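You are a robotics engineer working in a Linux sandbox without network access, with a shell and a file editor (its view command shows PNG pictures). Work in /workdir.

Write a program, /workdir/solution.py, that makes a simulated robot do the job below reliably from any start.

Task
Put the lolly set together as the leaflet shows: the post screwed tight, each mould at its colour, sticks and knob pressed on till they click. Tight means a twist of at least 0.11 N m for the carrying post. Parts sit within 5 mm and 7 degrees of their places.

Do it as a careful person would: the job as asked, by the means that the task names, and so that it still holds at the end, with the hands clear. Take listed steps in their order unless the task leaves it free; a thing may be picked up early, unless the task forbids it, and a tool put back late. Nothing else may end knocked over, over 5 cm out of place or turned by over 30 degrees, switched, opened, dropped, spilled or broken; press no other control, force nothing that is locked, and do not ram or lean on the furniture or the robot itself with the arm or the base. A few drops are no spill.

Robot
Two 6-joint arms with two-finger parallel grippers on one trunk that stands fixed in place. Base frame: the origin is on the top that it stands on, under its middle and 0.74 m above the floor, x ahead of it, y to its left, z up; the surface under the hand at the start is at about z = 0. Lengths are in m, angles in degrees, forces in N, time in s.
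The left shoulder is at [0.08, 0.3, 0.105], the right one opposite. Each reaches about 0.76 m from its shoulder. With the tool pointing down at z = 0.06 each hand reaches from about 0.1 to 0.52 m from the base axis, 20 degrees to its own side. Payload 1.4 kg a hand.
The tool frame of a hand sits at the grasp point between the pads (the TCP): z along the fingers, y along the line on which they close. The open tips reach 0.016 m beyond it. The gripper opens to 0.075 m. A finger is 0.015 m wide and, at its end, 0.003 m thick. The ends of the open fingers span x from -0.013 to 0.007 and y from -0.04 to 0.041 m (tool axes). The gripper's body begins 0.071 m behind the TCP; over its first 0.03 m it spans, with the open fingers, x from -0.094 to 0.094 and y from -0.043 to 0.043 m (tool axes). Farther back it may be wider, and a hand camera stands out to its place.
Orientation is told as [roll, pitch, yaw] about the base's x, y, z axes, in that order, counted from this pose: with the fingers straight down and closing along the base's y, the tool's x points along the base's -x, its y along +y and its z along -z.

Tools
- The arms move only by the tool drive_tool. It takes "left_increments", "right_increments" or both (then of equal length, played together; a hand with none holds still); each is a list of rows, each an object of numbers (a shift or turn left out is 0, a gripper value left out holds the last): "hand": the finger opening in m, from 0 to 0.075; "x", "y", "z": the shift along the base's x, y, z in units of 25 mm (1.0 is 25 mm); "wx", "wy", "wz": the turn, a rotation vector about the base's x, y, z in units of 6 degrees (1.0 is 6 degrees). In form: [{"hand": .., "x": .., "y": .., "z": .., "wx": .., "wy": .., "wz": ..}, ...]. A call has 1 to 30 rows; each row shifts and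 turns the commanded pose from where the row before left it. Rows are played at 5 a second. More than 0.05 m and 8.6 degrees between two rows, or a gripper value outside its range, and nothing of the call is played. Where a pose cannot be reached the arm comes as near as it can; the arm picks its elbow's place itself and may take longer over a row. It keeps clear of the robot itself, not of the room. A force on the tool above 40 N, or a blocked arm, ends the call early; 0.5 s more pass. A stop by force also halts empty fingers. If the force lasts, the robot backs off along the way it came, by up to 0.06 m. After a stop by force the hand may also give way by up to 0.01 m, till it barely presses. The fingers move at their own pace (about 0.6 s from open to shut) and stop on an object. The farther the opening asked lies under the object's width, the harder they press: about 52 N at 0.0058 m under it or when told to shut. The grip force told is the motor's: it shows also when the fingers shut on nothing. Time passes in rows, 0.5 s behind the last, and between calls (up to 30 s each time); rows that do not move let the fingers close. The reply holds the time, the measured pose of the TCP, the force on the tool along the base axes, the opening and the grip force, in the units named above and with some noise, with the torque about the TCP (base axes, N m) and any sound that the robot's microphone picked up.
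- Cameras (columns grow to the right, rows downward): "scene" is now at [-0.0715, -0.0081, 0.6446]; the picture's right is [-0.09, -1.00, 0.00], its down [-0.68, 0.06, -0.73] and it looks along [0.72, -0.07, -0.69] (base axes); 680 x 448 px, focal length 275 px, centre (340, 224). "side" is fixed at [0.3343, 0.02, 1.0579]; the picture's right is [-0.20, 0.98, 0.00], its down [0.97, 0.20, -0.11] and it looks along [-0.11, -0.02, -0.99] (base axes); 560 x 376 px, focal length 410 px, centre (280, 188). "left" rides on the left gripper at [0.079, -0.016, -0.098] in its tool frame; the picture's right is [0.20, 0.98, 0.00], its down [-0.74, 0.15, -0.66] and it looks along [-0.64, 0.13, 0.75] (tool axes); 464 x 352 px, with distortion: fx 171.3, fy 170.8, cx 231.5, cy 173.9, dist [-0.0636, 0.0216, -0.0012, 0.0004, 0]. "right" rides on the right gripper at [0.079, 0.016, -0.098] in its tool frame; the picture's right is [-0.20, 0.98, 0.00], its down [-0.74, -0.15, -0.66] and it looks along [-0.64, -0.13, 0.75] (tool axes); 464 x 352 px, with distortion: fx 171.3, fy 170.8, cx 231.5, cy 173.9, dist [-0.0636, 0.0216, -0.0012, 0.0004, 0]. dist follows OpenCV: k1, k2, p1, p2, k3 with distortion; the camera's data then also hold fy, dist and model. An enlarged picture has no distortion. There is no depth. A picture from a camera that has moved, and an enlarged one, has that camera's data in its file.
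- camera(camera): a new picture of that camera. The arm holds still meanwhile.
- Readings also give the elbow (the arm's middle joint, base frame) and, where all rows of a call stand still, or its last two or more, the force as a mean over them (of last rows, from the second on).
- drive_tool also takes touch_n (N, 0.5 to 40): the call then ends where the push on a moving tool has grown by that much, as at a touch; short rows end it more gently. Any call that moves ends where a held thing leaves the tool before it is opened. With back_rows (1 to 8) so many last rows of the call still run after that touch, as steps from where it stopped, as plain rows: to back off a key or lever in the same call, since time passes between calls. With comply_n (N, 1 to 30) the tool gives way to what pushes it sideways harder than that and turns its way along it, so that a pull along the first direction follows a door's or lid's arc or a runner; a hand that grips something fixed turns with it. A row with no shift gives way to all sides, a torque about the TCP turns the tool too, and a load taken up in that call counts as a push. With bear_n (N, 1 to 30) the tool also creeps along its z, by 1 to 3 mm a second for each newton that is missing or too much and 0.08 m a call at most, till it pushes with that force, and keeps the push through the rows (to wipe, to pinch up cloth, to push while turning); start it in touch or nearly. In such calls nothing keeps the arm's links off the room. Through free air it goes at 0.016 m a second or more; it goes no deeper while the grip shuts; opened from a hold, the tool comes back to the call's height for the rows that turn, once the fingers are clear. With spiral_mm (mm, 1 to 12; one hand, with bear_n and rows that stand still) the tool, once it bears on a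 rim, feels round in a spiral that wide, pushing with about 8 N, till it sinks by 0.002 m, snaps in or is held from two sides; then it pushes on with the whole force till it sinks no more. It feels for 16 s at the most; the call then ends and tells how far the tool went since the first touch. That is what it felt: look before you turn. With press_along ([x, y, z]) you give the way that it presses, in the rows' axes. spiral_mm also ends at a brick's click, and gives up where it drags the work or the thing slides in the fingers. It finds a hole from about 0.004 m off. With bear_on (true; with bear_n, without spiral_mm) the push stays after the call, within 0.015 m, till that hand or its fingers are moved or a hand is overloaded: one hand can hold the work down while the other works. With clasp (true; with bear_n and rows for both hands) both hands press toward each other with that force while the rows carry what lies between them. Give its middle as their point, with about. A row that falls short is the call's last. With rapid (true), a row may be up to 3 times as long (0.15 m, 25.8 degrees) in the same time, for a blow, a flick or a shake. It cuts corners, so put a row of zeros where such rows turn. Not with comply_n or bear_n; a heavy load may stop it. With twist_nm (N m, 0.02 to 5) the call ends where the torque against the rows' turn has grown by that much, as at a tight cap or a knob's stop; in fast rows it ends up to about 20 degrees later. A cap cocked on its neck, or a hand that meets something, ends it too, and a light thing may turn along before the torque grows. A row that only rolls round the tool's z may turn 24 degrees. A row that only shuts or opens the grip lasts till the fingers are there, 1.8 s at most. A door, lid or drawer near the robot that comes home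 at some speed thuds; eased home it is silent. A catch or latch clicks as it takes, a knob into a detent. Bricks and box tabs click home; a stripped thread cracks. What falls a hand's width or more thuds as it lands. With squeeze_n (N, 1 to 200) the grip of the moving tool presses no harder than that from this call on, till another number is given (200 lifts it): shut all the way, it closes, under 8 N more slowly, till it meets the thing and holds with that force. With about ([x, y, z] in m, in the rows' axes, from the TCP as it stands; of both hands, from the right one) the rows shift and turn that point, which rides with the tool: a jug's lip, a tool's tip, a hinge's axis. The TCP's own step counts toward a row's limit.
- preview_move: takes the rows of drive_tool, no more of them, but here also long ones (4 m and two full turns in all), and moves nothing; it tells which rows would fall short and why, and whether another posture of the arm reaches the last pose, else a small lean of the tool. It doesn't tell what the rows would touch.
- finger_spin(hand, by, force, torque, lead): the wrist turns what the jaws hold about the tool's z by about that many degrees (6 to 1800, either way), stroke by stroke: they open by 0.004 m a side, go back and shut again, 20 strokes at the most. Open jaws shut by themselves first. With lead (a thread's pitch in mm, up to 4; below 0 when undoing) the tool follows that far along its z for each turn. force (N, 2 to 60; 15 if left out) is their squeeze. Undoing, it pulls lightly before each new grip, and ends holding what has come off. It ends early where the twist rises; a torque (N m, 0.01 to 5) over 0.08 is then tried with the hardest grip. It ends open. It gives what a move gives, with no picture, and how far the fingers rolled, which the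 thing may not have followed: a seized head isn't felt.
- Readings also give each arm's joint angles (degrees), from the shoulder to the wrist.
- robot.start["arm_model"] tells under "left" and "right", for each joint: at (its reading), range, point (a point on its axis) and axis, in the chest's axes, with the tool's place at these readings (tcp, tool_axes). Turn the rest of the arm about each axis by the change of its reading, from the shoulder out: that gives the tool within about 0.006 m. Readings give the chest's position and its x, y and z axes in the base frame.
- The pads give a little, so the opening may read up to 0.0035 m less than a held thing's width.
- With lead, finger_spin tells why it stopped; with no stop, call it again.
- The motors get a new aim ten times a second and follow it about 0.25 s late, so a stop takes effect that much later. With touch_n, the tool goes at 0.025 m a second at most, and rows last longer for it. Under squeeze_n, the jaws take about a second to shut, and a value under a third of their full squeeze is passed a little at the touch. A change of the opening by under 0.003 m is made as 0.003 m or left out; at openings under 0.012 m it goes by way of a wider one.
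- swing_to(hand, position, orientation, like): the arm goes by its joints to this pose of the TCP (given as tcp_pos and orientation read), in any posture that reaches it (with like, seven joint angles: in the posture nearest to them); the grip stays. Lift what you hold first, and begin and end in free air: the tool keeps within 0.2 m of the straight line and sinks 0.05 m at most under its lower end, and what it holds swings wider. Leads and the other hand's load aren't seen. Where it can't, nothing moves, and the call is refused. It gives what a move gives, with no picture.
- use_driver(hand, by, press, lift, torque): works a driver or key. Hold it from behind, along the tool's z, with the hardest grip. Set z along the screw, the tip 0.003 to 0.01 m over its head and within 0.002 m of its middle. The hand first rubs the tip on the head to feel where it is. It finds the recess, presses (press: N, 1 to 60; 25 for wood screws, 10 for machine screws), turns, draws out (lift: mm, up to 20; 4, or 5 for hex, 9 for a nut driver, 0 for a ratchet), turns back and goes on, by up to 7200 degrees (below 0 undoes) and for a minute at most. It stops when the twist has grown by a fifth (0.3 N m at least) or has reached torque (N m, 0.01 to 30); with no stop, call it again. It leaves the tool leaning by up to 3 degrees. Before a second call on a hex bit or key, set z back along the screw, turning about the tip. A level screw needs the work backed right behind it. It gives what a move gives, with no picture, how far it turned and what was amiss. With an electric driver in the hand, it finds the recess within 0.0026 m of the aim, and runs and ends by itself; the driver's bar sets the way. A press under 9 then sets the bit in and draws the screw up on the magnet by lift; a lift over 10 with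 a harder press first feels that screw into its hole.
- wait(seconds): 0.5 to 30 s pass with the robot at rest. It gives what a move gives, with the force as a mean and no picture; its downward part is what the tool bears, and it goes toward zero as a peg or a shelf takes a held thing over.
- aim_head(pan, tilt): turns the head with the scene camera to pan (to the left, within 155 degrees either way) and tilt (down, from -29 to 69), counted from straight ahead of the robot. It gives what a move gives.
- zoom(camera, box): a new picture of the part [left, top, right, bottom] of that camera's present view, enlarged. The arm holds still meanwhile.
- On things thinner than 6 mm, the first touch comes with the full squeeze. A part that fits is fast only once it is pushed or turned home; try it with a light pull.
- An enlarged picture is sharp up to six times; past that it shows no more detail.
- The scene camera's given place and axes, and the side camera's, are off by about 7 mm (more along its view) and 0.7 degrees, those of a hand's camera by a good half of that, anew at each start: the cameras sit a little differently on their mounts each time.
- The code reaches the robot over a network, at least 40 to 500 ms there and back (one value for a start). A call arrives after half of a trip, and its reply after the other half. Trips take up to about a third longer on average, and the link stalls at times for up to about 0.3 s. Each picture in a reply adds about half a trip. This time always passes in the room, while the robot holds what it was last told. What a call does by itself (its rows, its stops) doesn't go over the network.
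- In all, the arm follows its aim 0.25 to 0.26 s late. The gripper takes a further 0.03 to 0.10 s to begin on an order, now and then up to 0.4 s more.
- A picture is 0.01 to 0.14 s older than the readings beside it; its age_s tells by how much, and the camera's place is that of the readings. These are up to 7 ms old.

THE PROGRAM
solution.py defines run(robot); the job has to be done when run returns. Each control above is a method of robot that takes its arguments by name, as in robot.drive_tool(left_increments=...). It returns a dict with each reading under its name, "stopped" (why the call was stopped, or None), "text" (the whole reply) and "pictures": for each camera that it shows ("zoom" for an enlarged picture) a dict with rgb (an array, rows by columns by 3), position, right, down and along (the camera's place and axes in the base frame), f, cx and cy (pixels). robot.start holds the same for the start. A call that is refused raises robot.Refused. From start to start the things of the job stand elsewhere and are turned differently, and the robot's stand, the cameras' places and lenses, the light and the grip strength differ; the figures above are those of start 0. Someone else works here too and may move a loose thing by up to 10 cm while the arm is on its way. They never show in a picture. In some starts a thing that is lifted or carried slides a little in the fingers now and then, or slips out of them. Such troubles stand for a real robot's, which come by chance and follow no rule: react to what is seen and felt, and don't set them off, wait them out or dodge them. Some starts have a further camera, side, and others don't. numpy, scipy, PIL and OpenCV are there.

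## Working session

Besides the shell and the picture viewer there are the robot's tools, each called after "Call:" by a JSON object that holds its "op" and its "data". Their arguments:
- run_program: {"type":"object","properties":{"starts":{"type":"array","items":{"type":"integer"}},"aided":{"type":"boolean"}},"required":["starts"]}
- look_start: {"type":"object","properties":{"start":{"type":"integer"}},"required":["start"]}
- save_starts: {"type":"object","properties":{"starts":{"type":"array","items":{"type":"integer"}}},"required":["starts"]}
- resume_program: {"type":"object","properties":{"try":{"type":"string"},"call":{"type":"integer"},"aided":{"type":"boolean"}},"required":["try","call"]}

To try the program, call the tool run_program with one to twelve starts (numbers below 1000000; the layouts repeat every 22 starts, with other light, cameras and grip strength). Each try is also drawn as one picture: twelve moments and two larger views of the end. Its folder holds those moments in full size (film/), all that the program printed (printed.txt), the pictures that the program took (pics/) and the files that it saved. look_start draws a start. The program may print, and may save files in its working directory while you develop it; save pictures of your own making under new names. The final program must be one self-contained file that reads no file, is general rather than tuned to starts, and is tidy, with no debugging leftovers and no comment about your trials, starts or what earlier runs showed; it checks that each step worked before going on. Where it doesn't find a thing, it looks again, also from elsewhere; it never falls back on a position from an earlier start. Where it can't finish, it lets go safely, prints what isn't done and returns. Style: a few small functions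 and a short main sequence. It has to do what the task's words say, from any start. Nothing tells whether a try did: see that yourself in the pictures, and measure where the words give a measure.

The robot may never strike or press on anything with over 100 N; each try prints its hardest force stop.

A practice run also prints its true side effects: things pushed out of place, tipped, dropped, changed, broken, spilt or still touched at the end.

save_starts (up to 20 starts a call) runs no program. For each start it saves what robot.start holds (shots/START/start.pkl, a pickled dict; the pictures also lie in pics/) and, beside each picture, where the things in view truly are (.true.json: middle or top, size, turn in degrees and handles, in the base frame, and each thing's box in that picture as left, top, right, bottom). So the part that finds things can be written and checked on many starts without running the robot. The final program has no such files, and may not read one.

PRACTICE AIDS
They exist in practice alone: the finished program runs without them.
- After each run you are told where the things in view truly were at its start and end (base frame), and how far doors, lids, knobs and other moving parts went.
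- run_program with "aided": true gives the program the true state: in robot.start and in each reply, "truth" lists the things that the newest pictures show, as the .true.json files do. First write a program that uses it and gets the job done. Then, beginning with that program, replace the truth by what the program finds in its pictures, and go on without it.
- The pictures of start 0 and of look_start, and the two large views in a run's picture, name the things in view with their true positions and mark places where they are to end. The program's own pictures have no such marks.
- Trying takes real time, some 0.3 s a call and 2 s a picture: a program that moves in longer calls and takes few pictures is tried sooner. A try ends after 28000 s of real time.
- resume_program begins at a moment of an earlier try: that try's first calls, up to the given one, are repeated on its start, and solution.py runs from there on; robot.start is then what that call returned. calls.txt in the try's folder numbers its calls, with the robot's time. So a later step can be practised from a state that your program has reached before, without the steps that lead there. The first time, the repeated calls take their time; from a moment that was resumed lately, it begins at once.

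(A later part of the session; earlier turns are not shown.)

```bash
cd /workdir && cat src/fit.py src/things.py src/cell.py
```

```text
# ---------------------------------------------------------------- shapes and how they are fitted to pictures


def box(x, y, z):
    return np.array([(a, b, c) for a in x for b in y for c in z], float)


def ring(radius, z, sides=24):
    a = 2 * np.pi * np.arange(sides) / sides
    return np.c_[radius * np.cos(a), radius * np.sin(a), np.full(sides, z)]


def oblong(length, width, z, corner=0.0, at=(0, 0)):
    """Outline, counter-clockwise, of a level rectangle with rounded corners."""
    points = []
    for k, (sx, sy) in enumerate([(1, 1), (-1, 1), (-1, -1), (1, -1)]):
        for a in np.linspace(0, np.pi / 2, 5 if corner else 1) + k * np.pi / 2:
            points.append((at[0] + sx * (length / 2 - corner) + corner * np.cos(a),
                           at[1] + sy * (width / 2 - corner) + corner * np.sin(a), z))
    return np.array(points)


def along(a, b, spacing):
    n = max(1, int(round(np.linalg.norm(b - a) / spacing)))
    return a + (b - a) * ((np.arange(n) + 0.5) / n)[:, None]


def dotted(triangle, spacing):
    n = int(np.linalg.norm(triangle - np.roll(triangle, 1, 0), axis=1).max() / spacing) + 1
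    i, j = np.triu_indices(n + 1)
    return np.c_[i, j - i, n - j] / n @ triangle


def thinned(points, spacing):
    return points[np.unique(np.round(points / spacing), axis=0, return_index=True)[1]]


class Shape:
    """A thing as convex pieces (mm), with the outlines of its bright top faces (holes run clockwise)."""

    def __init__(self, pieces, faces=(), spacing=3.0, silhouette=True):
        self.pieces = [np.vstack(p) / 1000 for p in pieces]
        self.planes, edges, skin = [], [], []
        for corners in self.pieces:
            hull = ConvexHull(corners)
            skin += [dotted(corners[triangle], spacing / 1500) for triangle in hull.simplices]
            self.planes.append(np.unique(hull.equations.round(7), axis=0))
            for i, neighbours in enumerate(hull.neighbors):
                for k, j in enumerate(neighbours):
                    n, m = hull.equations[i, :3], hull.equations[j, :3]
                    if j > i and n @ m < 0.99999:
                        a, b = corners[np.delete(hull.simplices[i], k)]
                        edges += [(p, unit(b - a), n, m, n + m) for p in along(a, b, spacing / 1000)]
        self.skin = thinned(np.vstack(skin), max(spacing, 3) / 1000)
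        edges = edges if silhouette else []
        self.drawn = np.zeros(len(edges), bool)
        for outline in faces:
            for a, b in zip(outline / 1000, np.roll(outline, -1, 0) / 1000):
                t = unit(b - a)
                edges += [(p, t, UP, -UP, np.cross(t, UP)) for p in along(a, b, spacing / 1000)]
        self.drawn = np.r_[self.drawn, np.ones(len(edges) - len(self.drawn), bool)]
        if edges:
            self.points, self.tangents, self.first, self.second, self.outward = map(np.array, zip(*edges))
        self.corners, self.tree = np.vstack(self.pieces), cKDTree(self.skin)
        self.low, self.high = self.corners.min(0), self.corners.max(0)
        self.centre = (self.low + self.high) / 2
        self.radius = np.linalg.norm(self.corners - self.centre, axis=1).max()

    def gap(self, points, most):
        """How near points in the shape's own frame come to its skin, up to the most that matters."""
        near = points[((points > self.low - most) & (points < self.high + most)).all(1)]
        return min(most, self.tree.query(near, distance_upper_bound=most)[0].min()) if len(near) else most

    def distance(self, points):
        """How far points in the shape's own frame lie outside it, at the least."""
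        return np.min([(points @ p[:, :3].T + p[:, 3]).max(1) for p in self.planes], axis=0)

    def hides(self, eye, points, grow):
        """Which points the shape, grown by so much, hides from the eye (all in its own frame)."""
        hidden = np.zeros(len(points), bool)
        for p in self.planes:
            start = p[:, :3] @ eye + p[:, 3] - grow
            rate = (points - eye) @ p[:, :3].T
            t = -start / np.where(np.abs(rate) < 1e-12, 1e-12, rate)
            enter = np.where(rate < 0, t, 0).max(1)
            hidden |= enter < np.where(rate >= 0, t, 1).min(1)
        return hidden


class View:
    """A picture without distortion, and the camera's frame in the base's."""

    def __init__(self, picture, frame, white=1.0):
        self.rgb = cv2.GaussianBlur((picture["rgb"] / white).astype(np.float32), (0, 0), 0.8)
        self.f, self.middle = picture["f"], np.array([picture["cx"], picture["cy"]]) - 0.5
        self.size = np.array(self.rgb.shape[1::-1])
        self.frame = frame
        self.blockers = []
        self.maps = {}

    def project(self, points):
        p = apply(inv(self.frame), points)
        return p[..., :2] / np.maximum(p[..., 2:], 1e-3) * self.f + self.middle

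    def rays(self, pixels):
        p = (np.asarray(pixels, float) - self.middle) / self.f
        return np.concatenate([p, np.ones_like(p[..., :1])], -1) @ self.frame[:3, :3].T

    def on_level(self, pixels, z):
        rays, eye = self.rays(pixels), self.frame[:3, 3]
        return eye + rays * (z - eye[2]) / np.minimum(rays[..., 2:], -1e-3)

    def likeness(self, colour):
        if colour not in self.maps:
            self.maps[colour] = likeness(self.rgb, colour).astype(np.float32)
        return self.maps[colour]


def sample(image, pixels):
    p = pixels.astype(np.float32)
    return cv2.remap(image, p[..., 0], p[..., 1], cv2.INTER_LINEAR, borderMode=cv2.BORDER_REPLICATE)


def visible_edges(view, shape, at):
    """Points of the shape's outline that the view shows: index, place, pixel and outward direction."""
    eye = apply(inv(at), view.frame[:3, 3])
    to_eye = eye - shape.points
    front, back = (shape.first * to_eye).sum(1) > 0, (shape.second * to_eye).sum(1) > 0
    index = np.flatnonzero(np.where(shape.drawn, front, front != back))
    local = shape.points[index]
    points = apply(at, local)
    pixels = view.project(points)
    keep = ((pixels > 3) & (pixels < view.size - 4)).all(1)
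    beside = local + unit(shape.outward[index]) * 2e-4
    behind = eye + (beside - eye) * np.where(shape.drawn[index], 0.995, 3.0)[:, None]
    keep &= ~shape.hides(eye, behind, 0.0)
    for other, place, grow in view.blockers:
        to_other = inv(place)
        keep &= ~other.hides(apply(to_other, view.frame[:3, 3]), apply(to_other, points), grow)
    index, points, pixels = index[keep], points[keep], pixels[keep]
    tangent = view.project(points + shape.tangents[index] @ at[:3, :3].T * 1e-3) - pixels
    outward = view.project(points + shape.outward[index] @ at[:3, :3].T * 1e-3) - pixels
    normals = unit(tangent[:, ::-1] * (1, -1))
    return index, points, pixels, normals * np.where((normals * outward).sum(1) < 0, -1, 1)[:, None]


def best_offset(view, colour, pixels, normals, reach):
    """The shift of the whole outline, in pixels, that lays it best on the edges of that colour."""
    stride = max(2.0, reach / 16)
    soft = cv2.GaussianBlur(view.likeness(colour) if colour else view.rgb, (0, 0), stride * 0.8)
    grid = np.arange(-reach, reach + 1e-6, stride)
    offsets = np.stack(np.meshgrid(grid, grid), -1).reshape(-1, 1, 2)
    few = slice(None, None, max(1, len(pixels) // 200))
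    p, n = pixels[few] + offsets, normals[few] * stride * 1.5
    fall = sample(soft, p - n) - sample(soft, p + n)
    score = np.clip(fall if colour else np.linalg.norm(fall, axis=2) / 100, -0.1, 0.4).mean(1)
    return offsets[np.argmax(score * (1 - 0.15 * (offsets[:, 0] ** 2).sum(1) / reach ** 2)), 0]


def nearest_edges(view, colour, pixels, normals, drawn, reach):
    """For each point of an outline, how far out the picture's edge lies, and how clear it is (0 to 1)."""
    s = np.arange(-int(reach) - 4, int(reach) + 5, dtype=float)
    line = pixels[:, None] + normals[:, None] * s[:, None]
    rgb = sample(view.rgb, line)
    slope = np.linalg.norm(rgb[:, 2:] - rgb[:, :-2], axis=2)
    a, b, c = slope[:, 2:-4], slope[:, 3:-3], slope[:, 4:-2]
    clear = np.clip(b / 14, 0, 1) * (b >= a) * (b > c)
    if colour:
        like, inner, outer = sample(view.likeness(colour), line), rgb[:, 1:-7].sum(2), rgb[:, 7:-1].sum(2)
        darker = np.clip(6 * (inner - outer) / (inner + 30), 0, 1) * (like[:, 2:-6] > 0.3)
        clear *= np.maximum(darker * drawn[:, None], np.clip(2 * (like[:, 1:-7] - like[:, 7:-1]), 0, 1))
    else:
        clear *= b > 7
    s = s[4:-4]
    best = np.argmax(clear * np.sqrt(b) / (1 + (s / reach) ** 2), axis=1)
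    a, b, c, clear = (v[np.arange(len(best)), best] for v in (a, b, c, clear))
    return s[best] + np.clip(0.5 * (c - a) / np.maximum(2 * b - a - c, 1e-3), -0.5, 0.5), clear


class Fit:
    """Where a thing is, how many points of its outline are in view, and how many of them were found."""

    def __init__(self, at, shown, count):
        self.at, self.shown, self.count, self.share = at, shown, count, count / max(shown, 1)

    def hidden(self):
        return self.shown < 25

    def merit(self):
        return self.count / (self.shown + 25)


def fit(views, shape, colour, guess, slack, pivot=None, search=0.0, reach=0.004):
    """Move the shape from its guessed pose till its outline lies on the edges that the views show.

    Without a colour any edge counts. slack is how far the guess may be off (mm and degrees), along and about the
    axes of the frame pivot."""
    pivot = guess @ pose(shape.centre) if pivot is None else pivot
    held, moved = inv(pivot) @ guess, np.zeros(6)
    prior = np.diag(1 / np.r_[np.array(slack[:3]) / 1000, np.radians(slack[3:])] ** 2)
    rounds = ([None] if search else []) + list(np.geomspace(reach, 0.0007, 9))
    for wide in rounds:
        frame = pivot @ pose(moved[:3], rot(moved[3:]))
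        matrix, vector, shown, count = prior.copy(), -prior @ moved, 0, 0
        for view in views:
            index, points, pixels, normals = visible_edges(view, shape, frame @ held)
            if len(index) < 4:
                continue
            scale = view.f / np.median(apply(inv(view.frame), points)[:, 2])
            if wide is None:
                miss = normals @ best_offset(view, colour, pixels, normals, search * scale)
                weight = np.full(len(miss), 0.02)
            else:
                span = max(2.5, wide * scale)
                miss, clear = nearest_edges(view, colour, pixels, normals, shape.drawn[index], span)
                weight = 0.25 * clear / (1 + (3 * miss / span) ** 2) ** 2 / max(1.0, span / 3)
                shown, count = shown + len(miss), count + np.sum((clear > 0.2) & (np.abs(miss) < span * 0.6))
            axes = pivot[:3, :3].T
            moves = [np.tile(a, (len(points), 1)) for a in axes] + [np.cross(a, points - frame[:3, 3]) for a in axes]
            slopes = ((view.project(points + 1e-5 * np.array(moves)) - pixels) * normals).sum(2) / 1e-5
            matrix += (slopes * weight) @ slopes.T
            vector += (slopes * weight) @ miss
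        moved += np.linalg.solve(matrix, vector)
    return Fit(pivot @ pose(moved[:3], rot(moved[3:])) @ held, shown, count)

# ---------------------------------------------------------------- the things of the job (mm) and the robot's body

COLUMN, ROW, DECK, POCKET_FLOOR, STUD_TOP = 72, 40, 34, 6, 46
POCKETS = {"red": (-COLUMN, ROW), "orange": (0, ROW), "yellow": (COLUMN, ROW),
           "green": (-COLUMN, -ROW), "blue": (0, -ROW), "purple": (COLUMN, -ROW)}
STAND = Shape([[box((-110, 110), (-70, 70), (0, DECK))]],
              [oblong(220, 140, DECK)] + [oblong(43, 24.7, DECK, at=p)[::-1] for p in POCKETS.values()]
              + [oblong(36, 8, DECK + 0.2, at=(x, y * 61 / ROW))[::-1] for x, y in POCKETS.values()],
              spacing=4, silhouette=False)
MOULD = Shape([[oblong(38.5, 20, 0, 4.6), oblong(46, 26.8, 88, 7)]], [oblong(41.8, 22.6, 88, 5.6)[::-1]], spacing=2)
STICK = Shape([[oblong(23.6, 11.9, 1, 2.6), oblong(23.6, 11.9, 33.7, 2.6), oblong(17.2, 8.8, 39, 2.5)],
               [oblong(53, 34, 0, 9), oblong(53, 34, 3, 9)],
               [oblong(41, 21.5, 1, 6), oblong(41, 21.5, -4, 6), oblong(37, 18, -6.5, 5)],
               [oblong(11, 3.2, 0, 1), oblong(11, 3.2, -51.8, 1), oblong(6.2, 3.2, -56, 1)]], spacing=1.5)
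POST = Shape([[ring(7.8, 0), ring(7.8, 95)], [ring(12.75, 94.4, 8), ring(12.75, 124.6, 8)],
              [ring(4.8, 124), ring(4.8, 134.4), ring(3.4, 135.8)]], spacing=2)
KNOB = Shape([[ring(17 * np.cos(a), 28 + 17 * np.sin(a), 20) for a in np.linspace(-1.4, 1.4, 11)],
              [ring(11.2, 0, 20), ring(11.2, 13.5, 20)]], spacing=1.5)
LOW_RACK = Shape([[box((-110, 110), (-70, 70), (0, 14))]], spacing=5)
TALL_RACK = Shape([[box((-110, 110), (-115, 25), (0, 64))], [box((-110, 110), (24, 115), (0, 34))]], spacing=5)

# Hue, half the width of its band, and least saturation.
HUES = {"red": (1, 13, 0.4), "orange": (25, 11, 0.5), "yellow": (45, 12, 0.5), "green": (127, 30, 0.38),
        "teal": (182, 20, 0.4), "blue": (217, 16, 0.42), "purple": (270, 28, 0.3)}


def likeness(rgb, colour):
    """How much each pixel of a white-balanced picture looks like the colour, from 0 to 1."""
    hue, saturation, value = cv2.split(cv2.cvtColor(rgb, cv2.COLOR_RGB2HSV))
    if colour == "white":
        low = rgb.min(2)
        return np.clip(low / np.percentile(low, 98), 0, 1) ** 2
    middle, width, least = HUES[colour]
    return (np.clip(2.5 - 2 * np.abs(wrap(hue - middle)) / width, 0, 1)
            * np.clip(0.5 + (saturation - least) / 0.2, 0, 1) * np.clip((value - 12) / 15, 0, 1))


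def white_of(rgb):
    """The colour cast of a picture, from the brightest pixels that are not clipped."""
    pixels = rgb.reshape(-1, 3).astype(np.float32)
    pixels = pixels[pixels.max(1) < 250]
    white = pixels[pixels.min(1) >= np.percentile(pixels.min(1), 94)].mean(0)
    return white / white.mean()


SHAPES = {"stand": STAND, "post": POST, "knob": KNOB, "low rack": LOW_RACK, "tall rack": TALL_RACK}
COLOURS = {"stand": "white", "post": "teal", "knob": None, "low rack": None, "tall rack": None}
for _colour in POCKETS:
    SHAPES[_colour + " mould"], SHAPES[_colour + " stick"] = MOULD, STICK
    COLOURS[_colour + " mould"] = COLOURS[_colour + " stick"] = _colour

# ---------------------------------------------------------------- what the robot knows


class Cell:
    """The robot, where the things are believed to be, which parts are in their seats, and which have been made fast."""

    def __init__(self, robot):
        self.things, self.seated, self.fast, self.head = {}, [], set(), None
        self.arms = [Arm(robot, "left"), Arm(robot, "right")]
        self.arms[0].other, self.arms[1].other = self.arms[::-1]

    def room(self, arm, *without):
        return Room(arm, self.things, without + (arm.holds,))

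    def holder(self, name):
        return next((arm for arm in self.arms if arm.holds == name), None)

    def with_stand_at(self, at):
        """The things' places if the stand is at a pose, with the parts on it squarely in their seats."""
        things = {**self.things, **{name: at @ seat_on_stand(name) for name in self.seated}, "stand": at}
        if "post" in self.seated:
            things["post"] = things["post"] @ turn("z", yaw_of(self.things["post"]) - yaw_of(self.things["stand"]))
        return things

    def place(self, name, at):
        self.things = self.with_stand_at(at) if name == "stand" else {**self.things, name: at}

    def bodies(self, name, at):
        """What else there is, as shapes with their places, if a thing is at a pose."""
        things = self.with_stand_at(at) if name == "stand" else dict(self.things)
        things.update({arm.holds: arm.tool() @ arm.held for arm in self.arms if arm.holds})
        return ([(SHAPES[other], place) for other, place in things.items() if other != name]
                + [body for arm in self.arms for body in arm_bodies(arm, arm.joints())])

    def slots(self, name):
        """The free slots of a part's rack."""
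        kind = kind_of(name)
        slots = [self.things[kind.rack] @ slot for slot in kind.slots if kind.rack in self.things]
        return [slot for slot in slots
                if all(apart(slot, at, kind.shape) > 0.03 for other, at in self.things.items() if other != name and other in SEATS)]

    def at_seat(self, name):
        """Whether a part stands in its seat, fast or not."""
        kind, off = kind_of(name), inv(seat_of(name, self.things)) @ self.things[name]
        if name in self.fast:
            return np.linalg.norm(off[:3, 3]) < 0.015
        return (np.hypot(*off[:2, 3]) < 0.007 and -0.006 < off[2, 3] < kind.loose and tilt_of(off) < 8
                and (kind.copies > 2 or abs(wrap(yaw_of(off), 180)) < 10))


def travel(cell, arm, q):
    """Bring the arm, with what it holds, to a posture, once the other is out of the way."""
    if np.abs(arm.other.aim - arm.other.park).max() > 3:
        travel_alone(cell, arm.other, arm.other.park)
    travel_alone(cell, arm, q)


def travel_alone(cell, arm, q):
    points = hand_points(arm.side, arm.width())
    if arm.holds:
        points = np.vstack([points, apply(arm.held, SHAPES[arm.holds].skin)])
    cell.room(arm).travel(q, points)


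def park(cell, arm):
    if np.abs(arm.aim - arm.park).max() > 3:
        travel_alone(cell, arm, arm.park)
```

```bash
cd /workdir && cat src/room.py src/grips.py src/plan.py
```

```text
# ---------------------------------------------------------------- keeping clear of things

FINGER = Shape([[box((-9, 7), (0, 2.5), (16,)), box((-22, 7), (0, 5), (0,))],
                [box((-22, 7), (0, 5), (0,)), box((-42, 8), (0, 14), (-24,)), box((-62, 9), (0, 20), (-40,)),
                 box((-62, 10), (0, 26), (-68,))],
                [box((-62,), (0, 14), (-40, -68)), box((-97,), (0, 14), (-53, -68))]], spacing=4)
PALM = Shape([[box((-97, 10), (-43, 43), (-66, -96))], [box((-94, -70), (-25, 25), (-96, -108))],
              [ring(29, -96, 12) - (44, 0, 0), ring(29, -170, 12) - (44, 0, 0)]], spacing=9)
CAMERA = Shape([[box((68, 108), (-3, 35), (-93, -133))], [box((-15,), (-6, 6), (-108, -122)), box((80,), (8, 22), (-106, -120))]],
               spacing=7)
FOOT = Shape([[ring(55, 0, 16), ring(55, 145, 16)], [box((-36, 36), (-100, 100), (0, 6))]], spacing=7)
POLE = Shape([[ring(58, 0, 16), ring(58, 30, 16), ring(45, 500, 16)]], spacing=12)
LEAFLET = Shape([[box((505, 515), (-400, 400), (0, 330))]], spacing=12)
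LINK = Shape([[ring(50 * np.cos(a), 50 * np.sin(a), 10) for a in np.linspace(-1.3, 1.3, 5)]], spacing=12)
MIRROR = np.diag([1.0, -1.0, 1.0, 1.0])


def hand_parts(side, opening):
    """The gripper as shapes with their places in the tool's frame."""
    jaw = shift(y=opening / 2)
    return [(FINGER, jaw), (FINGER, MIRROR @ jaw), (PALM, np.eye(4)), (CAMERA, MIRROR if side == "left" else np.eye(4))]


def hand_points(side, opening):
    return np.vstack([apply(at, shape.skin) for shape, at in hand_parts(side, opening)])


def bones(arm, q=None):
    """Points along the middle of upper arm, forearm and wrist."""
    shoulder, elbow, wrist, centre, _ = (f[:3, 3] for f in arm.frames(q))
    k = np.linspace(0, 1, 12)[:, None]
    return np.vstack([shoulder + (elbow - shoulder) * k, elbow + (wrist - elbow) * k, centre])


def arm_bodies(arm, q):
    """An arm in a posture, as shapes with their places."""
    tool = arm.tool(q)
    return ([(shape, tool @ at) for shape, at in hand_parts(arm.side, arm.width())]
            + [(LINK, pose(point)) for point in bones(arm, q)[::2]] + [(FOOT, arm.foot)])


class Room:
    """All that one arm has to keep clear of while the other is parked."""

    def __init__(self, arm, things, without=()):
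        self.arm = arm
        bodies = [(FOOT, arm.foot), (POLE, np.eye(4)), (LEAFLET, np.eye(4))] + arm_bodies(arm.other, arm.other.park)
        bodies += [(SHAPES[name], at) for name, at in things.items() if name not in without]
        self.bodies = [(shape, inv(at)) for shape, at in bodies]
        boxes = [apply(at, shape.corners) for shape, at in bodies]
        self.lows, self.highs = np.array([b.min(0) for b in boxes]), np.array([b.max(0) for b in boxes])

    def gap(self, points, most, first=0):
        """How near the points come to the table or any body from the first on, up to the most that matters."""
        low, high = points.min(0), points.max(0)
        most = min(most, low[2] + 0.002)
        for k in np.flatnonzero(((self.lows < high + most) & (self.highs > low - most)).all(1)):
            if k >= first and most > 0:
                most = self.bodies[k][0].gap(apply(self.bodies[k][1], points), most)
        return most

    def clearance(self, q, carried, most):
        """The same for the arm in a posture, with points that ride on its tool."""
        points, links = apply(self.arm.tool(q), carried), bones(self.arm, q)
        to_itself = cdist(points[::7], links[:19]).min() - 0.035
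        return min(self.gap(points, most), self.gap(links[6:], most + 0.045, first=1) - 0.045, to_itself)

    def passable(self, a, b, carried, ends, wanted):
        """Whether the way by the joints from a to b keeps the wanted gap, or nearly that of the end it is close to."""
        count = int(np.abs(b - a).max() / 1.5) + 2
        for k in np.random.default_rng(0).permutation(count):
            q = a + (b - a) * k / (count - 1)
            least = min([wanted] + [gap - 0.002 + 0.0007 * np.abs(q - end).max() for end, gap in ends])
            if self.clearance(q, carried, wanted) < least:
                return False
        return True

    def route(self, goal, carried, wanted):
        """Postures that lead from the present one to the goal, by way of others tried at random."""
        arm, random = self.arm, np.random.default_rng(0)
        ends = [(q, self.clearance(q, carried, wanted)) for q in (arm.aim, goal)]
        if self.passable(arm.aim, goal, carried, ends, wanted):
            return [goal]
        trees = [[[arm.aim]], [[goal]]]
        for attempt in range(600):
            a, b = (tree[random.integers(len(tree))][-1] for tree in trees)
            wide = min(1.0, 0.3 + attempt / 40)
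            step = wide * random.normal((0, 0, 0.09, 0, 0, 0), (0.06, 0.06, 0.04, 0.3, 0.3, 0.3))
            via = arm.solve(stepped(arm.tool(a + (b - a) * random.choice([0, 0.5, 1])), step))
            if via is None or self.clearance(via, carried, wanted) < wanted:
                continue
            ways = [next((way + [via] for way in sorted(tree, key=lambda way: np.abs(way[-1] - via).max() + 30 * len(way))[:4]
                          if self.passable(way[-1], via, carried, ends, wanted)), None) for tree in trees]
            if ways[0] and ways[1]:
                return ways[0][1:] + ways[1][-2::-1]
            for tree, way in zip(trees, ways):
                tree += [way] if way else []
        raise Trouble("there is no free way for the %s arm" % arm.side)

    def travel(self, goal, carried, wanted=0.02):
        for q in self.route(goal, carried, wanted):
            self.arm.swing(q)

# ---------------------------------------------------------------- how the parts are held and where they belong

PLAY = 0.016  # how much wider than a part the fingers stand when they come and go


class Grip:
    """A way to hold a part: the tool's poses in the part's frame that its symmetry makes alike."""

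    def __init__(self, tool, copies, width, cost):
        self.tools = [turn("z", 360 * k / copies) @ tool for k in range(copies)]
        self.width, self.cost = width, cost


def grips_across(shape, copies, height, yaw, width, flattest=0):
    """The grips across a width of a part, at a height, for all tilts of the tool from the flattest on that clear it."""
    for tilt, back in itertools.product(range(-110, 111, 5), (0, 9)):
        tool = shift(z=height / 1000) @ turn("z", yaw) @ turn("y", -tilt) @ DOWN @ shift(x=0.002, z=-back / 1000)
        if (abs(tilt) >= flattest and (tilt % 10 == 0 or 0 < tilt < 90)
                and shape.distance(apply(tool, hand_points("left", width / 1000 + 0.006)[::3])).min() > 0.002):
            yield Grip(tool, copies, width / 1000, abs(tilt - 20) / 30 + back / 4 + (yaw != 90) / 2)


class Kind:
    """A kind of part (mm). It is lifted by so much to come free; entry is how far above its seat it meets its host, loose
    how high it may stand once it is in, and push the most that fastening it takes (N). It comes in the slots of a rack, and
    lies on the table turned about x and y."""

    def __init__(self, shape, copies, across, lift, entry, loose, push, rack, slots, lying):
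        self.shape, self.copies, self.push = shape, copies, push
        self.lift, self.entry, self.loose = lift / 1000, entry / 1000, loose / 1000
        self.rack, self.slots = rack, [pose(np.array(slot) / 1000) for slot in slots]
        turns = [turn("x", x) @ turn("y", y) for x, y in lying]
        self.rests = [raised(t, -apply(t, shape.corners)[:, 2].min()) for t in turns]
        self.grips = sorted((grip for way in across for grip in grips_across(shape, copies, *way)), key=lambda grip: grip.cost)

    def lift_at(self, at):
        return self.lift if tilt_of(at) < 30 else 0.04


KINDS = {
    "post": Kind(POST, copies=8, across=[(109, 22.5, 24)], lift=50, entry=12, loose=9, push=9,
                 rack="tall rack", slots=[(45, 78, 4)], lying=[(92.5, 0)]),
    "knob": Kind(KNOB, copies=16, across=[(28, 90, 34)], lift=35, entry=11, loose=8, push=32,
                 rack="tall rack", slots=[(-45, 78, 34)], lying=[(0, 0), (78, 0)]),
    "mould": Kind(MOULD, copies=2, across=[(78, 90, 46), (78, 0, 26.8), (45, 90, 42.3, 70)], lift=50, entry=28, loose=6, push=0,
                  rack="low rack", slots=itertools.product((-74, 0, 74), (-40, 40), [5]),
                  lying=[(0, 0), (87.8, 0), (0, 87.6), (180, 0)]),
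    "stick": Kind(STICK, copies=2, across=[(26, 90, 23.6), (26, 0, 11.9), (16, 90, 23.6, 70), (-40, 90, 11, 70)],
                  lift=72, entry=7, loose=9, push=32, rack="tall rack", slots=itertools.product((-74, 0, 74), (-85, -5), [64]),
                  lying=[(108, 0), (74.5, 0), (0, 115), (0, 68)])}
# Each part's host and its seat there.
SEATS = {"post": ("stand", shift(z=DECK / 1000)), "knob": ("post", shift(z=0.1246))}
for _colour, _pocket in POCKETS.items():
    SEATS[_colour + " mould"] = ("stand", shift(_pocket[0] / 1000, _pocket[1] / 1000, POCKET_FLOOR / 1000))
    SEATS[_colour + " stick"] = (_colour + " mould", shift(z=0.088))
# The leaflet's steps.
STEPS = [["post"], ["knob"]] + [[colour + kind for colour in row] for row in (("yellow", "orange", "red"), ("purple", "blue", "green"))
                                for kind in (" mould", " stick")]
ORDER = sum(STEPS, [])


def kind_of(name):
    return KINDS[name.split()[-1]]


def seat_of(name, things):
    host, seat = SEATS[name]
    return things[host] @ seat


def seat_on_stand(name):
    host, seat = SEATS[name]
    return seat if host == "stand" else seat_on_stand(host) @ seat

# ---------------------------------------------------------------- choosing grips and places


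@functools.lru_cache(maxsize=None)
def both_openings(side, width):
    return thinned(np.vstack([hand_points(side, width), hand_points(side, width + PLAY)]), 0.002)


def rate(room, tool, width, lift, push=0, spare=1):
    """What it costs to come down on a pose, work the fingers, push and go up again; None if it cannot be done.

    With spare, room is kept for things to turn out a little differently."""
    arm, postures, gap = room.arm, [], 0.012
    for height in (0, lift, lift / 4, lift / 2):
        postures.append(arm.solve(raised(tool, height), 2 + 4 * spare))
        if postures[-1] is None:
            return None
    if push and margin(postures[0] + push * arm.levers(postures[0]) * GIVE) < 1 + 2 * spare:
        return None
    for q in postures:
        gap = room.clearance(q, both_openings(arm.side, round(width, 4)), gap)
        if gap < 0.001 + 0.0025 * spare:
            return None
    return (0.012 - gap) * 150 + max(0, 15 - min(map(margin, postures))) / 12 + (postures[0][4] / 60) ** 2


def best_hold(room, kind, grip, at, skew=0, **manner):
    """Cost and pose, in the part's frame, of the best way to use a grip on a part at a pose; None if there is none.

    A part that lies loose may be met askew: it turns to the fingers as they close."""
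    found = []
    for hold in grip.tools:
        tool = at @ hold
        tool = pose(tool[:3, 3], turn("z", skew) @ tool)
        if skew and kind.shape.distance(apply(inv(at) @ tool, hand_points("left", grip.width + PLAY))).min() < 0.001:
            continue
        cost = rate(room, tool, grip.width, kind.lift_at(at), **manner) if abs(tool[2, 1]) < 0.5 else None
        found += [] if cost is None else [(cost, inv(at) @ tool)]
    return min(found, key=lambda item: item[0], default=None)


def pressing(kind, grip):
    """The push that a grip is to give at the seat: none if it is too flat for that."""
    return kind.push if tilt_of(grip.tools[0] @ DOWN) < 58 else 0


Option = collections.namedtuple("Option", "cost arm grip hold")


def options(cell, name, at, things, seat=False):
    """All ways to hold a part at a pose, the cheapest first."""
    kind, found = kind_of(name), []
    for skews in [(0,), (-12, 12, -24, 24)] if tilt_of(at) > 30 else [(0,)]:
        for arm in cell.arms:
            room = Room(arm, things, [name])
            for grip, skew in itertools.product(kind.grips, skews):
                best = best_hold(room, kind, grip, at, skew, push=pressing(kind, grip) * seat)
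                found += [Option(grip.cost + best[0] + abs(skew) / 30, arm, grip, best[1])] if best else []
        if found:
            break
    return sorted(found, key=lambda option: option.cost)


def fastening_options(cell, name, things):
    kind = kind_of(name)
    return [option for option in options(cell, name, seat_of(name, things), things, seat=True)
            if pressing(kind, option.grip) == kind.push]


def best_match(choices, name, at, things, seat=False, spare=1):
    """The cheapest of the ways to hold a part that also serves at another pose, with the cost of both; or None."""
    kind, best = kind_of(name), None
    rooms = {arm: Room(arm, things, [name]) for arm in {option.arm for option in choices}}
    for option in choices:
        if best and option.cost >= best.cost:
            break
        there = best_hold(rooms[option.arm], kind, option.grip, at, push=pressing(kind, option.grip) * seat, spare=spare)
        if there and (not best or option.cost + there[0] < best.cost):
            best = option._replace(cost=option.cost + there[0])
    return best


def to_seat(cell, name, choices, things):
    """The same for the part's seat, where a flat grip calls for a second one to fasten it."""
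    best = best_match(choices, name, seat_of(name, things), things, seat=True)
    if best and pressing(kind_of(name), best.grip) < kind_of(name).push:
        return next((best._replace(cost=best.cost + second.cost) for second in fastening_options(cell, name, things)), None)
    return best


def waystations(cell, name):
    """Poses at which a part can be set down on its way: free slots of its rack and free spots on the table."""
    kind, room = kind_of(name), cell.room(cell.arms[0], name)
    spots = sorted(itertools.product(np.arange(0.14, 0.44, 0.04), np.arange(-0.4, 0.41, 0.04)),
                   key=lambda spot: np.hypot(spot[0] - 0.26, (abs(spot[1]) - 0.06) / 2))
    clear = ring(0.075, 0.04)
    spots = [spot for spot in spots if room.gap(clear + (*spot, 0), 0.012) >= 0.012 and room.gap(clear * (0, 0, 1) + (*spot, 0), 0.03) >= 0.03]
    lying = [centred_on(spot, kind.shape, yaw @ rest) for spot in spots[:10] for rest in kind.rests[:2]
             for yaw in YAWS[:None if tilt_of(rest) else len(YAWS) // kind.copies:2]]
    return lying + cell.slots(name) if kind.shape is MOULD else cell.slots(name) + lying


def centred_on(spot, shape, at):
    return shift(*(spot - apply(at, shape.centre)[:2])) @ at


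def best_waystation(cell, name, choices, **manner):
    """A waystation that one of the ways to hold a part serves, and from which it can go on to its seat if there is any."""
    onward = options(cell, name, seat_of(name, cell.things), cell.things, seat=True)
    found = []
    for at in waystations(cell, name):
        option = best_match(choices, name, at, cell.things, **manner)
        if option:
            then = best_match(onward, name, at, cell.things)
            found.append((option.cost + (then.cost if then else 50), at, option))
            if sum(cost < 50 for cost, _, _ in found) == 6:
                break
    if not found:
        raise Trouble("there is no way to take the %s anywhere" % name)
    if min(cost for cost, _, _ in found) < 50:
        return min(found, key=lambda item: item[0])[1:]
    return max(found[::len(found) // 8 + 1], key=lambda item: len(options(cell, name, item[1], cell.things)))[1:]

# ---------------------------------------------------------------- where to carry the stand

CARRY_LIFT = 0.016


class Floor:
    """The poses, on a grid about its present one, that the stand can be carried to just above the table."""

    def __init__(self, cell):
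        stand = cell.things["stand"]
        axes = [np.r_[np.arange(now, low, -0.01)[:0:-1], np.arange(now, max(high, now + 0.001), 0.01)]
                for now, low, high in ((stand[0, 3], 0.13, 0.42), (stand[1, 3], -0.2, 0.2))]
        self.nodes = np.stack(np.meshgrid(*axes, yaw_of(stand) + np.arange(0, 360, 7.5), indexing="ij"), -1)
        index = np.arange(self.nodes.size // 3).reshape(self.nodes.shape[:3])
        self.nodes = self.nodes.reshape(-1, 3)
        self.gaps, start = self.measure(cell), self.nearest(stand)
        toll = np.where(self.gaps < min(0.004, self.gaps[start]), np.inf, 1 + 30 * np.clip(1 - self.gaps / 0.025, 0, 1) ** 3)
        links = []
        for step in itertools.product((0, 1, -1), repeat=3):
            ends = np.roll(np.pad(index, ((1, 1), (1, 1), (0, 0)), constant_values=-1), step, (0, 1, 2))[1:-1, 1:-1]
            a, b = index[ends >= 0], ends[ends >= 0]
            links.append(np.c_[np.linalg.norm(step) * (toll[a] + toll[b] - 1 + 1e-9) if any(step) else toll[a], a, b])
        links = np.vstack(links)
        links = links[np.isfinite(links[:, 0])]
        graph = coo_matrix((links[:, 0], links[:, 1:].T.astype(int)), (index.size, index.size))
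        self.costs, self.before = dijkstra(graph, indices=start, return_predecessors=True)

    def measure(self, cell):
        """The gap between the stand and all else at each pose."""
        bodies = [(SHAPES[name], at) for name, at in cell.things.items() if name not in ["stand"] + cell.seated]
        bodies += [(POLE, np.eye(4)), (LEAFLET, np.eye(4))] + [(FOOT, arm.foot) for arm in cell.arms]
        free = np.ones((600, 600), np.uint8)
        for shape, at in bodies:
            for piece in shape.pieces:
                cv2.fillConvexPoly(free, cv2.convexHull(np.round(apply(at, piece)[:, :2] * 500 + (150, 300)).astype(np.int32)), 0)
        room = cv2.distanceTransform(free, cv2.DIST_L2, cv2.DIST_MASK_PRECISE) / 500
        corners = oblong(0.22, 0.14, 0)
        outline = np.vstack([corners] + [along(a, b, 0.01) for a, b in zip(corners, np.roll(corners, 1, 0))]) @ (1, 1j, 0)
        points = (self.nodes[:, :2] @ (1, 1j))[:, None] + np.exp(1j * np.radians(self.nodes[:, 2:])) * outline
        return room[np.round(points.imag * 500 + 300).astype(int), np.round(points.real * 500 + 150).astype(int)].min(1)

    def pose(self, node):
        return shift(*self.nodes[node, :2]) @ turn("z", self.nodes[node, 2])

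    def distances(self, at):
        return np.hypot(np.linalg.norm(self.nodes[:, :2] - at[:2, 3], axis=1), wrap(self.nodes[:, 2] - yaw_of(at)) / 750)

    def nearest(self, at):
        return int(np.argmin(self.distances(at)))

    def path(self, goal):
        nodes = [int(np.argmin(self.distances(goal) + np.where(np.isfinite(self.costs), 0, 9)))]
        while self.before[nodes[0]] >= 0:
            nodes.insert(0, self.before[nodes[0]])
        return [self.pose(node) for node in nodes]

    def stations(self, arm, side, count):
        """Poses, not too alike, at which a long side of the stand faces the arm at a handy distance."""
        to_arm = (arm.base[:2, 3] - self.nodes[:, :2]) @ (1, 1j)
        askew = wrap(np.degrees(np.angle(to_arm)) - self.nodes[:, 2] - 90 * side)
        scores = ((askew / 40) ** 2 + ((np.abs(to_arm) - 0.39) / 0.08) ** 2 + self.costs / 200
                  + np.clip(1 - self.gaps / 0.025, 0, 1))
        while count and np.isfinite(scores.min()):
            at = self.pose(np.argmin(scores))
            scores[self.distances(at) < 0.035] = np.inf
            count -= 1
            yield at


def stays_clear(option, at, stand):
    """Whether the hand that holds a part at a pose keeps out of the stand and all that it may carry."""
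    points = apply(inv(stand) @ at @ option.hold, both_openings(option.arm.side, option.grip.width))
    return not (np.abs(points) < (0.115, 0.075, 0.14)).all(1).any()


def step_cost(cell, picks, stand, bound):
    """What it costs to put the parts on if the stand is at a pose, as far as that is less than the bound."""
    things, total = cell.with_stand_at(stand), 0.0
    for name, choices in picks.items():
        choices = [option for option in choices if stays_clear(option, things[name], stand)]
        best = to_seat(cell, name, choices, things)
        detours = fastening_options(cell, name, things) if choices and not best else []
        total += best.cost if best else min((option.cost + (9 if option.arm is choices[0].arm else 17) for option in detours), default=50)
        things[name] = seat_of(name, things)
        if total >= bound:
            break
    return total


def best_station(cell, names):
    """Where the stand is best for putting on these parts of one row; None if that is where it is."""
    things = {name: at for name, at in cell.things.items() if name not in ["stand"] + cell.seated}
    picks = {name: options(cell, name, things.pop(name), things) for name in names}
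    best, bound = None, step_cost(cell, picks, cell.things["stand"], np.inf) - 3
    if bound > 1.5 * len(names):
        floor, side = Floor(cell), np.sign(seat_on_stand(names[0])[1, 3])
        arms = sorted(cell.arms, key=lambda arm: sum(np.linalg.norm((cell.things[name] - arm.base)[:2, 3]) for name in names))
        for at in itertools.chain(floor.stations(arms[0], side, 10), floor.stations(arms[1], side, 3)):
            cost = step_cost(cell, picks, at, bound)
            if cost < bound:
                best, bound = at, cost - 0.3
    return best


def longest_stroke(cell, path):
    """The way to hold the knob in which an arm can carry the stand farthest along a path, and the poses up to there."""
    knob, best = seat_on_stand("knob"), (0, 0, None)
    for arm in cell.arms:
        room = cell.room(arm, "knob")
        for grip in [grip for grip in KINDS["knob"].grips if grip.cost < 0.7]:
            for hold in grip.tools:
                count, least = 0, 20
                for at in path:
                    postures = [arm.solve(raised(at @ knob @ hold, height), 7) for height in (0, KINDS["knob"].lift)]
                    if any(q is None for q in postures):
                        break
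                    count, least = count + 1, min(least, *map(margin, postures))
                merit = (count, least / 10 - grip.cost)
                if merit > best[:2] and rate(room, path[0] @ knob @ hold, grip.width, KINDS["knob"].lift) is not None:
                    best = merit + (Option(0, arm, grip, hold),)
    if best[0] < 2:
        raise Trouble("no arm can carry the stand on")
    return best[2], path[:best[0]]
```

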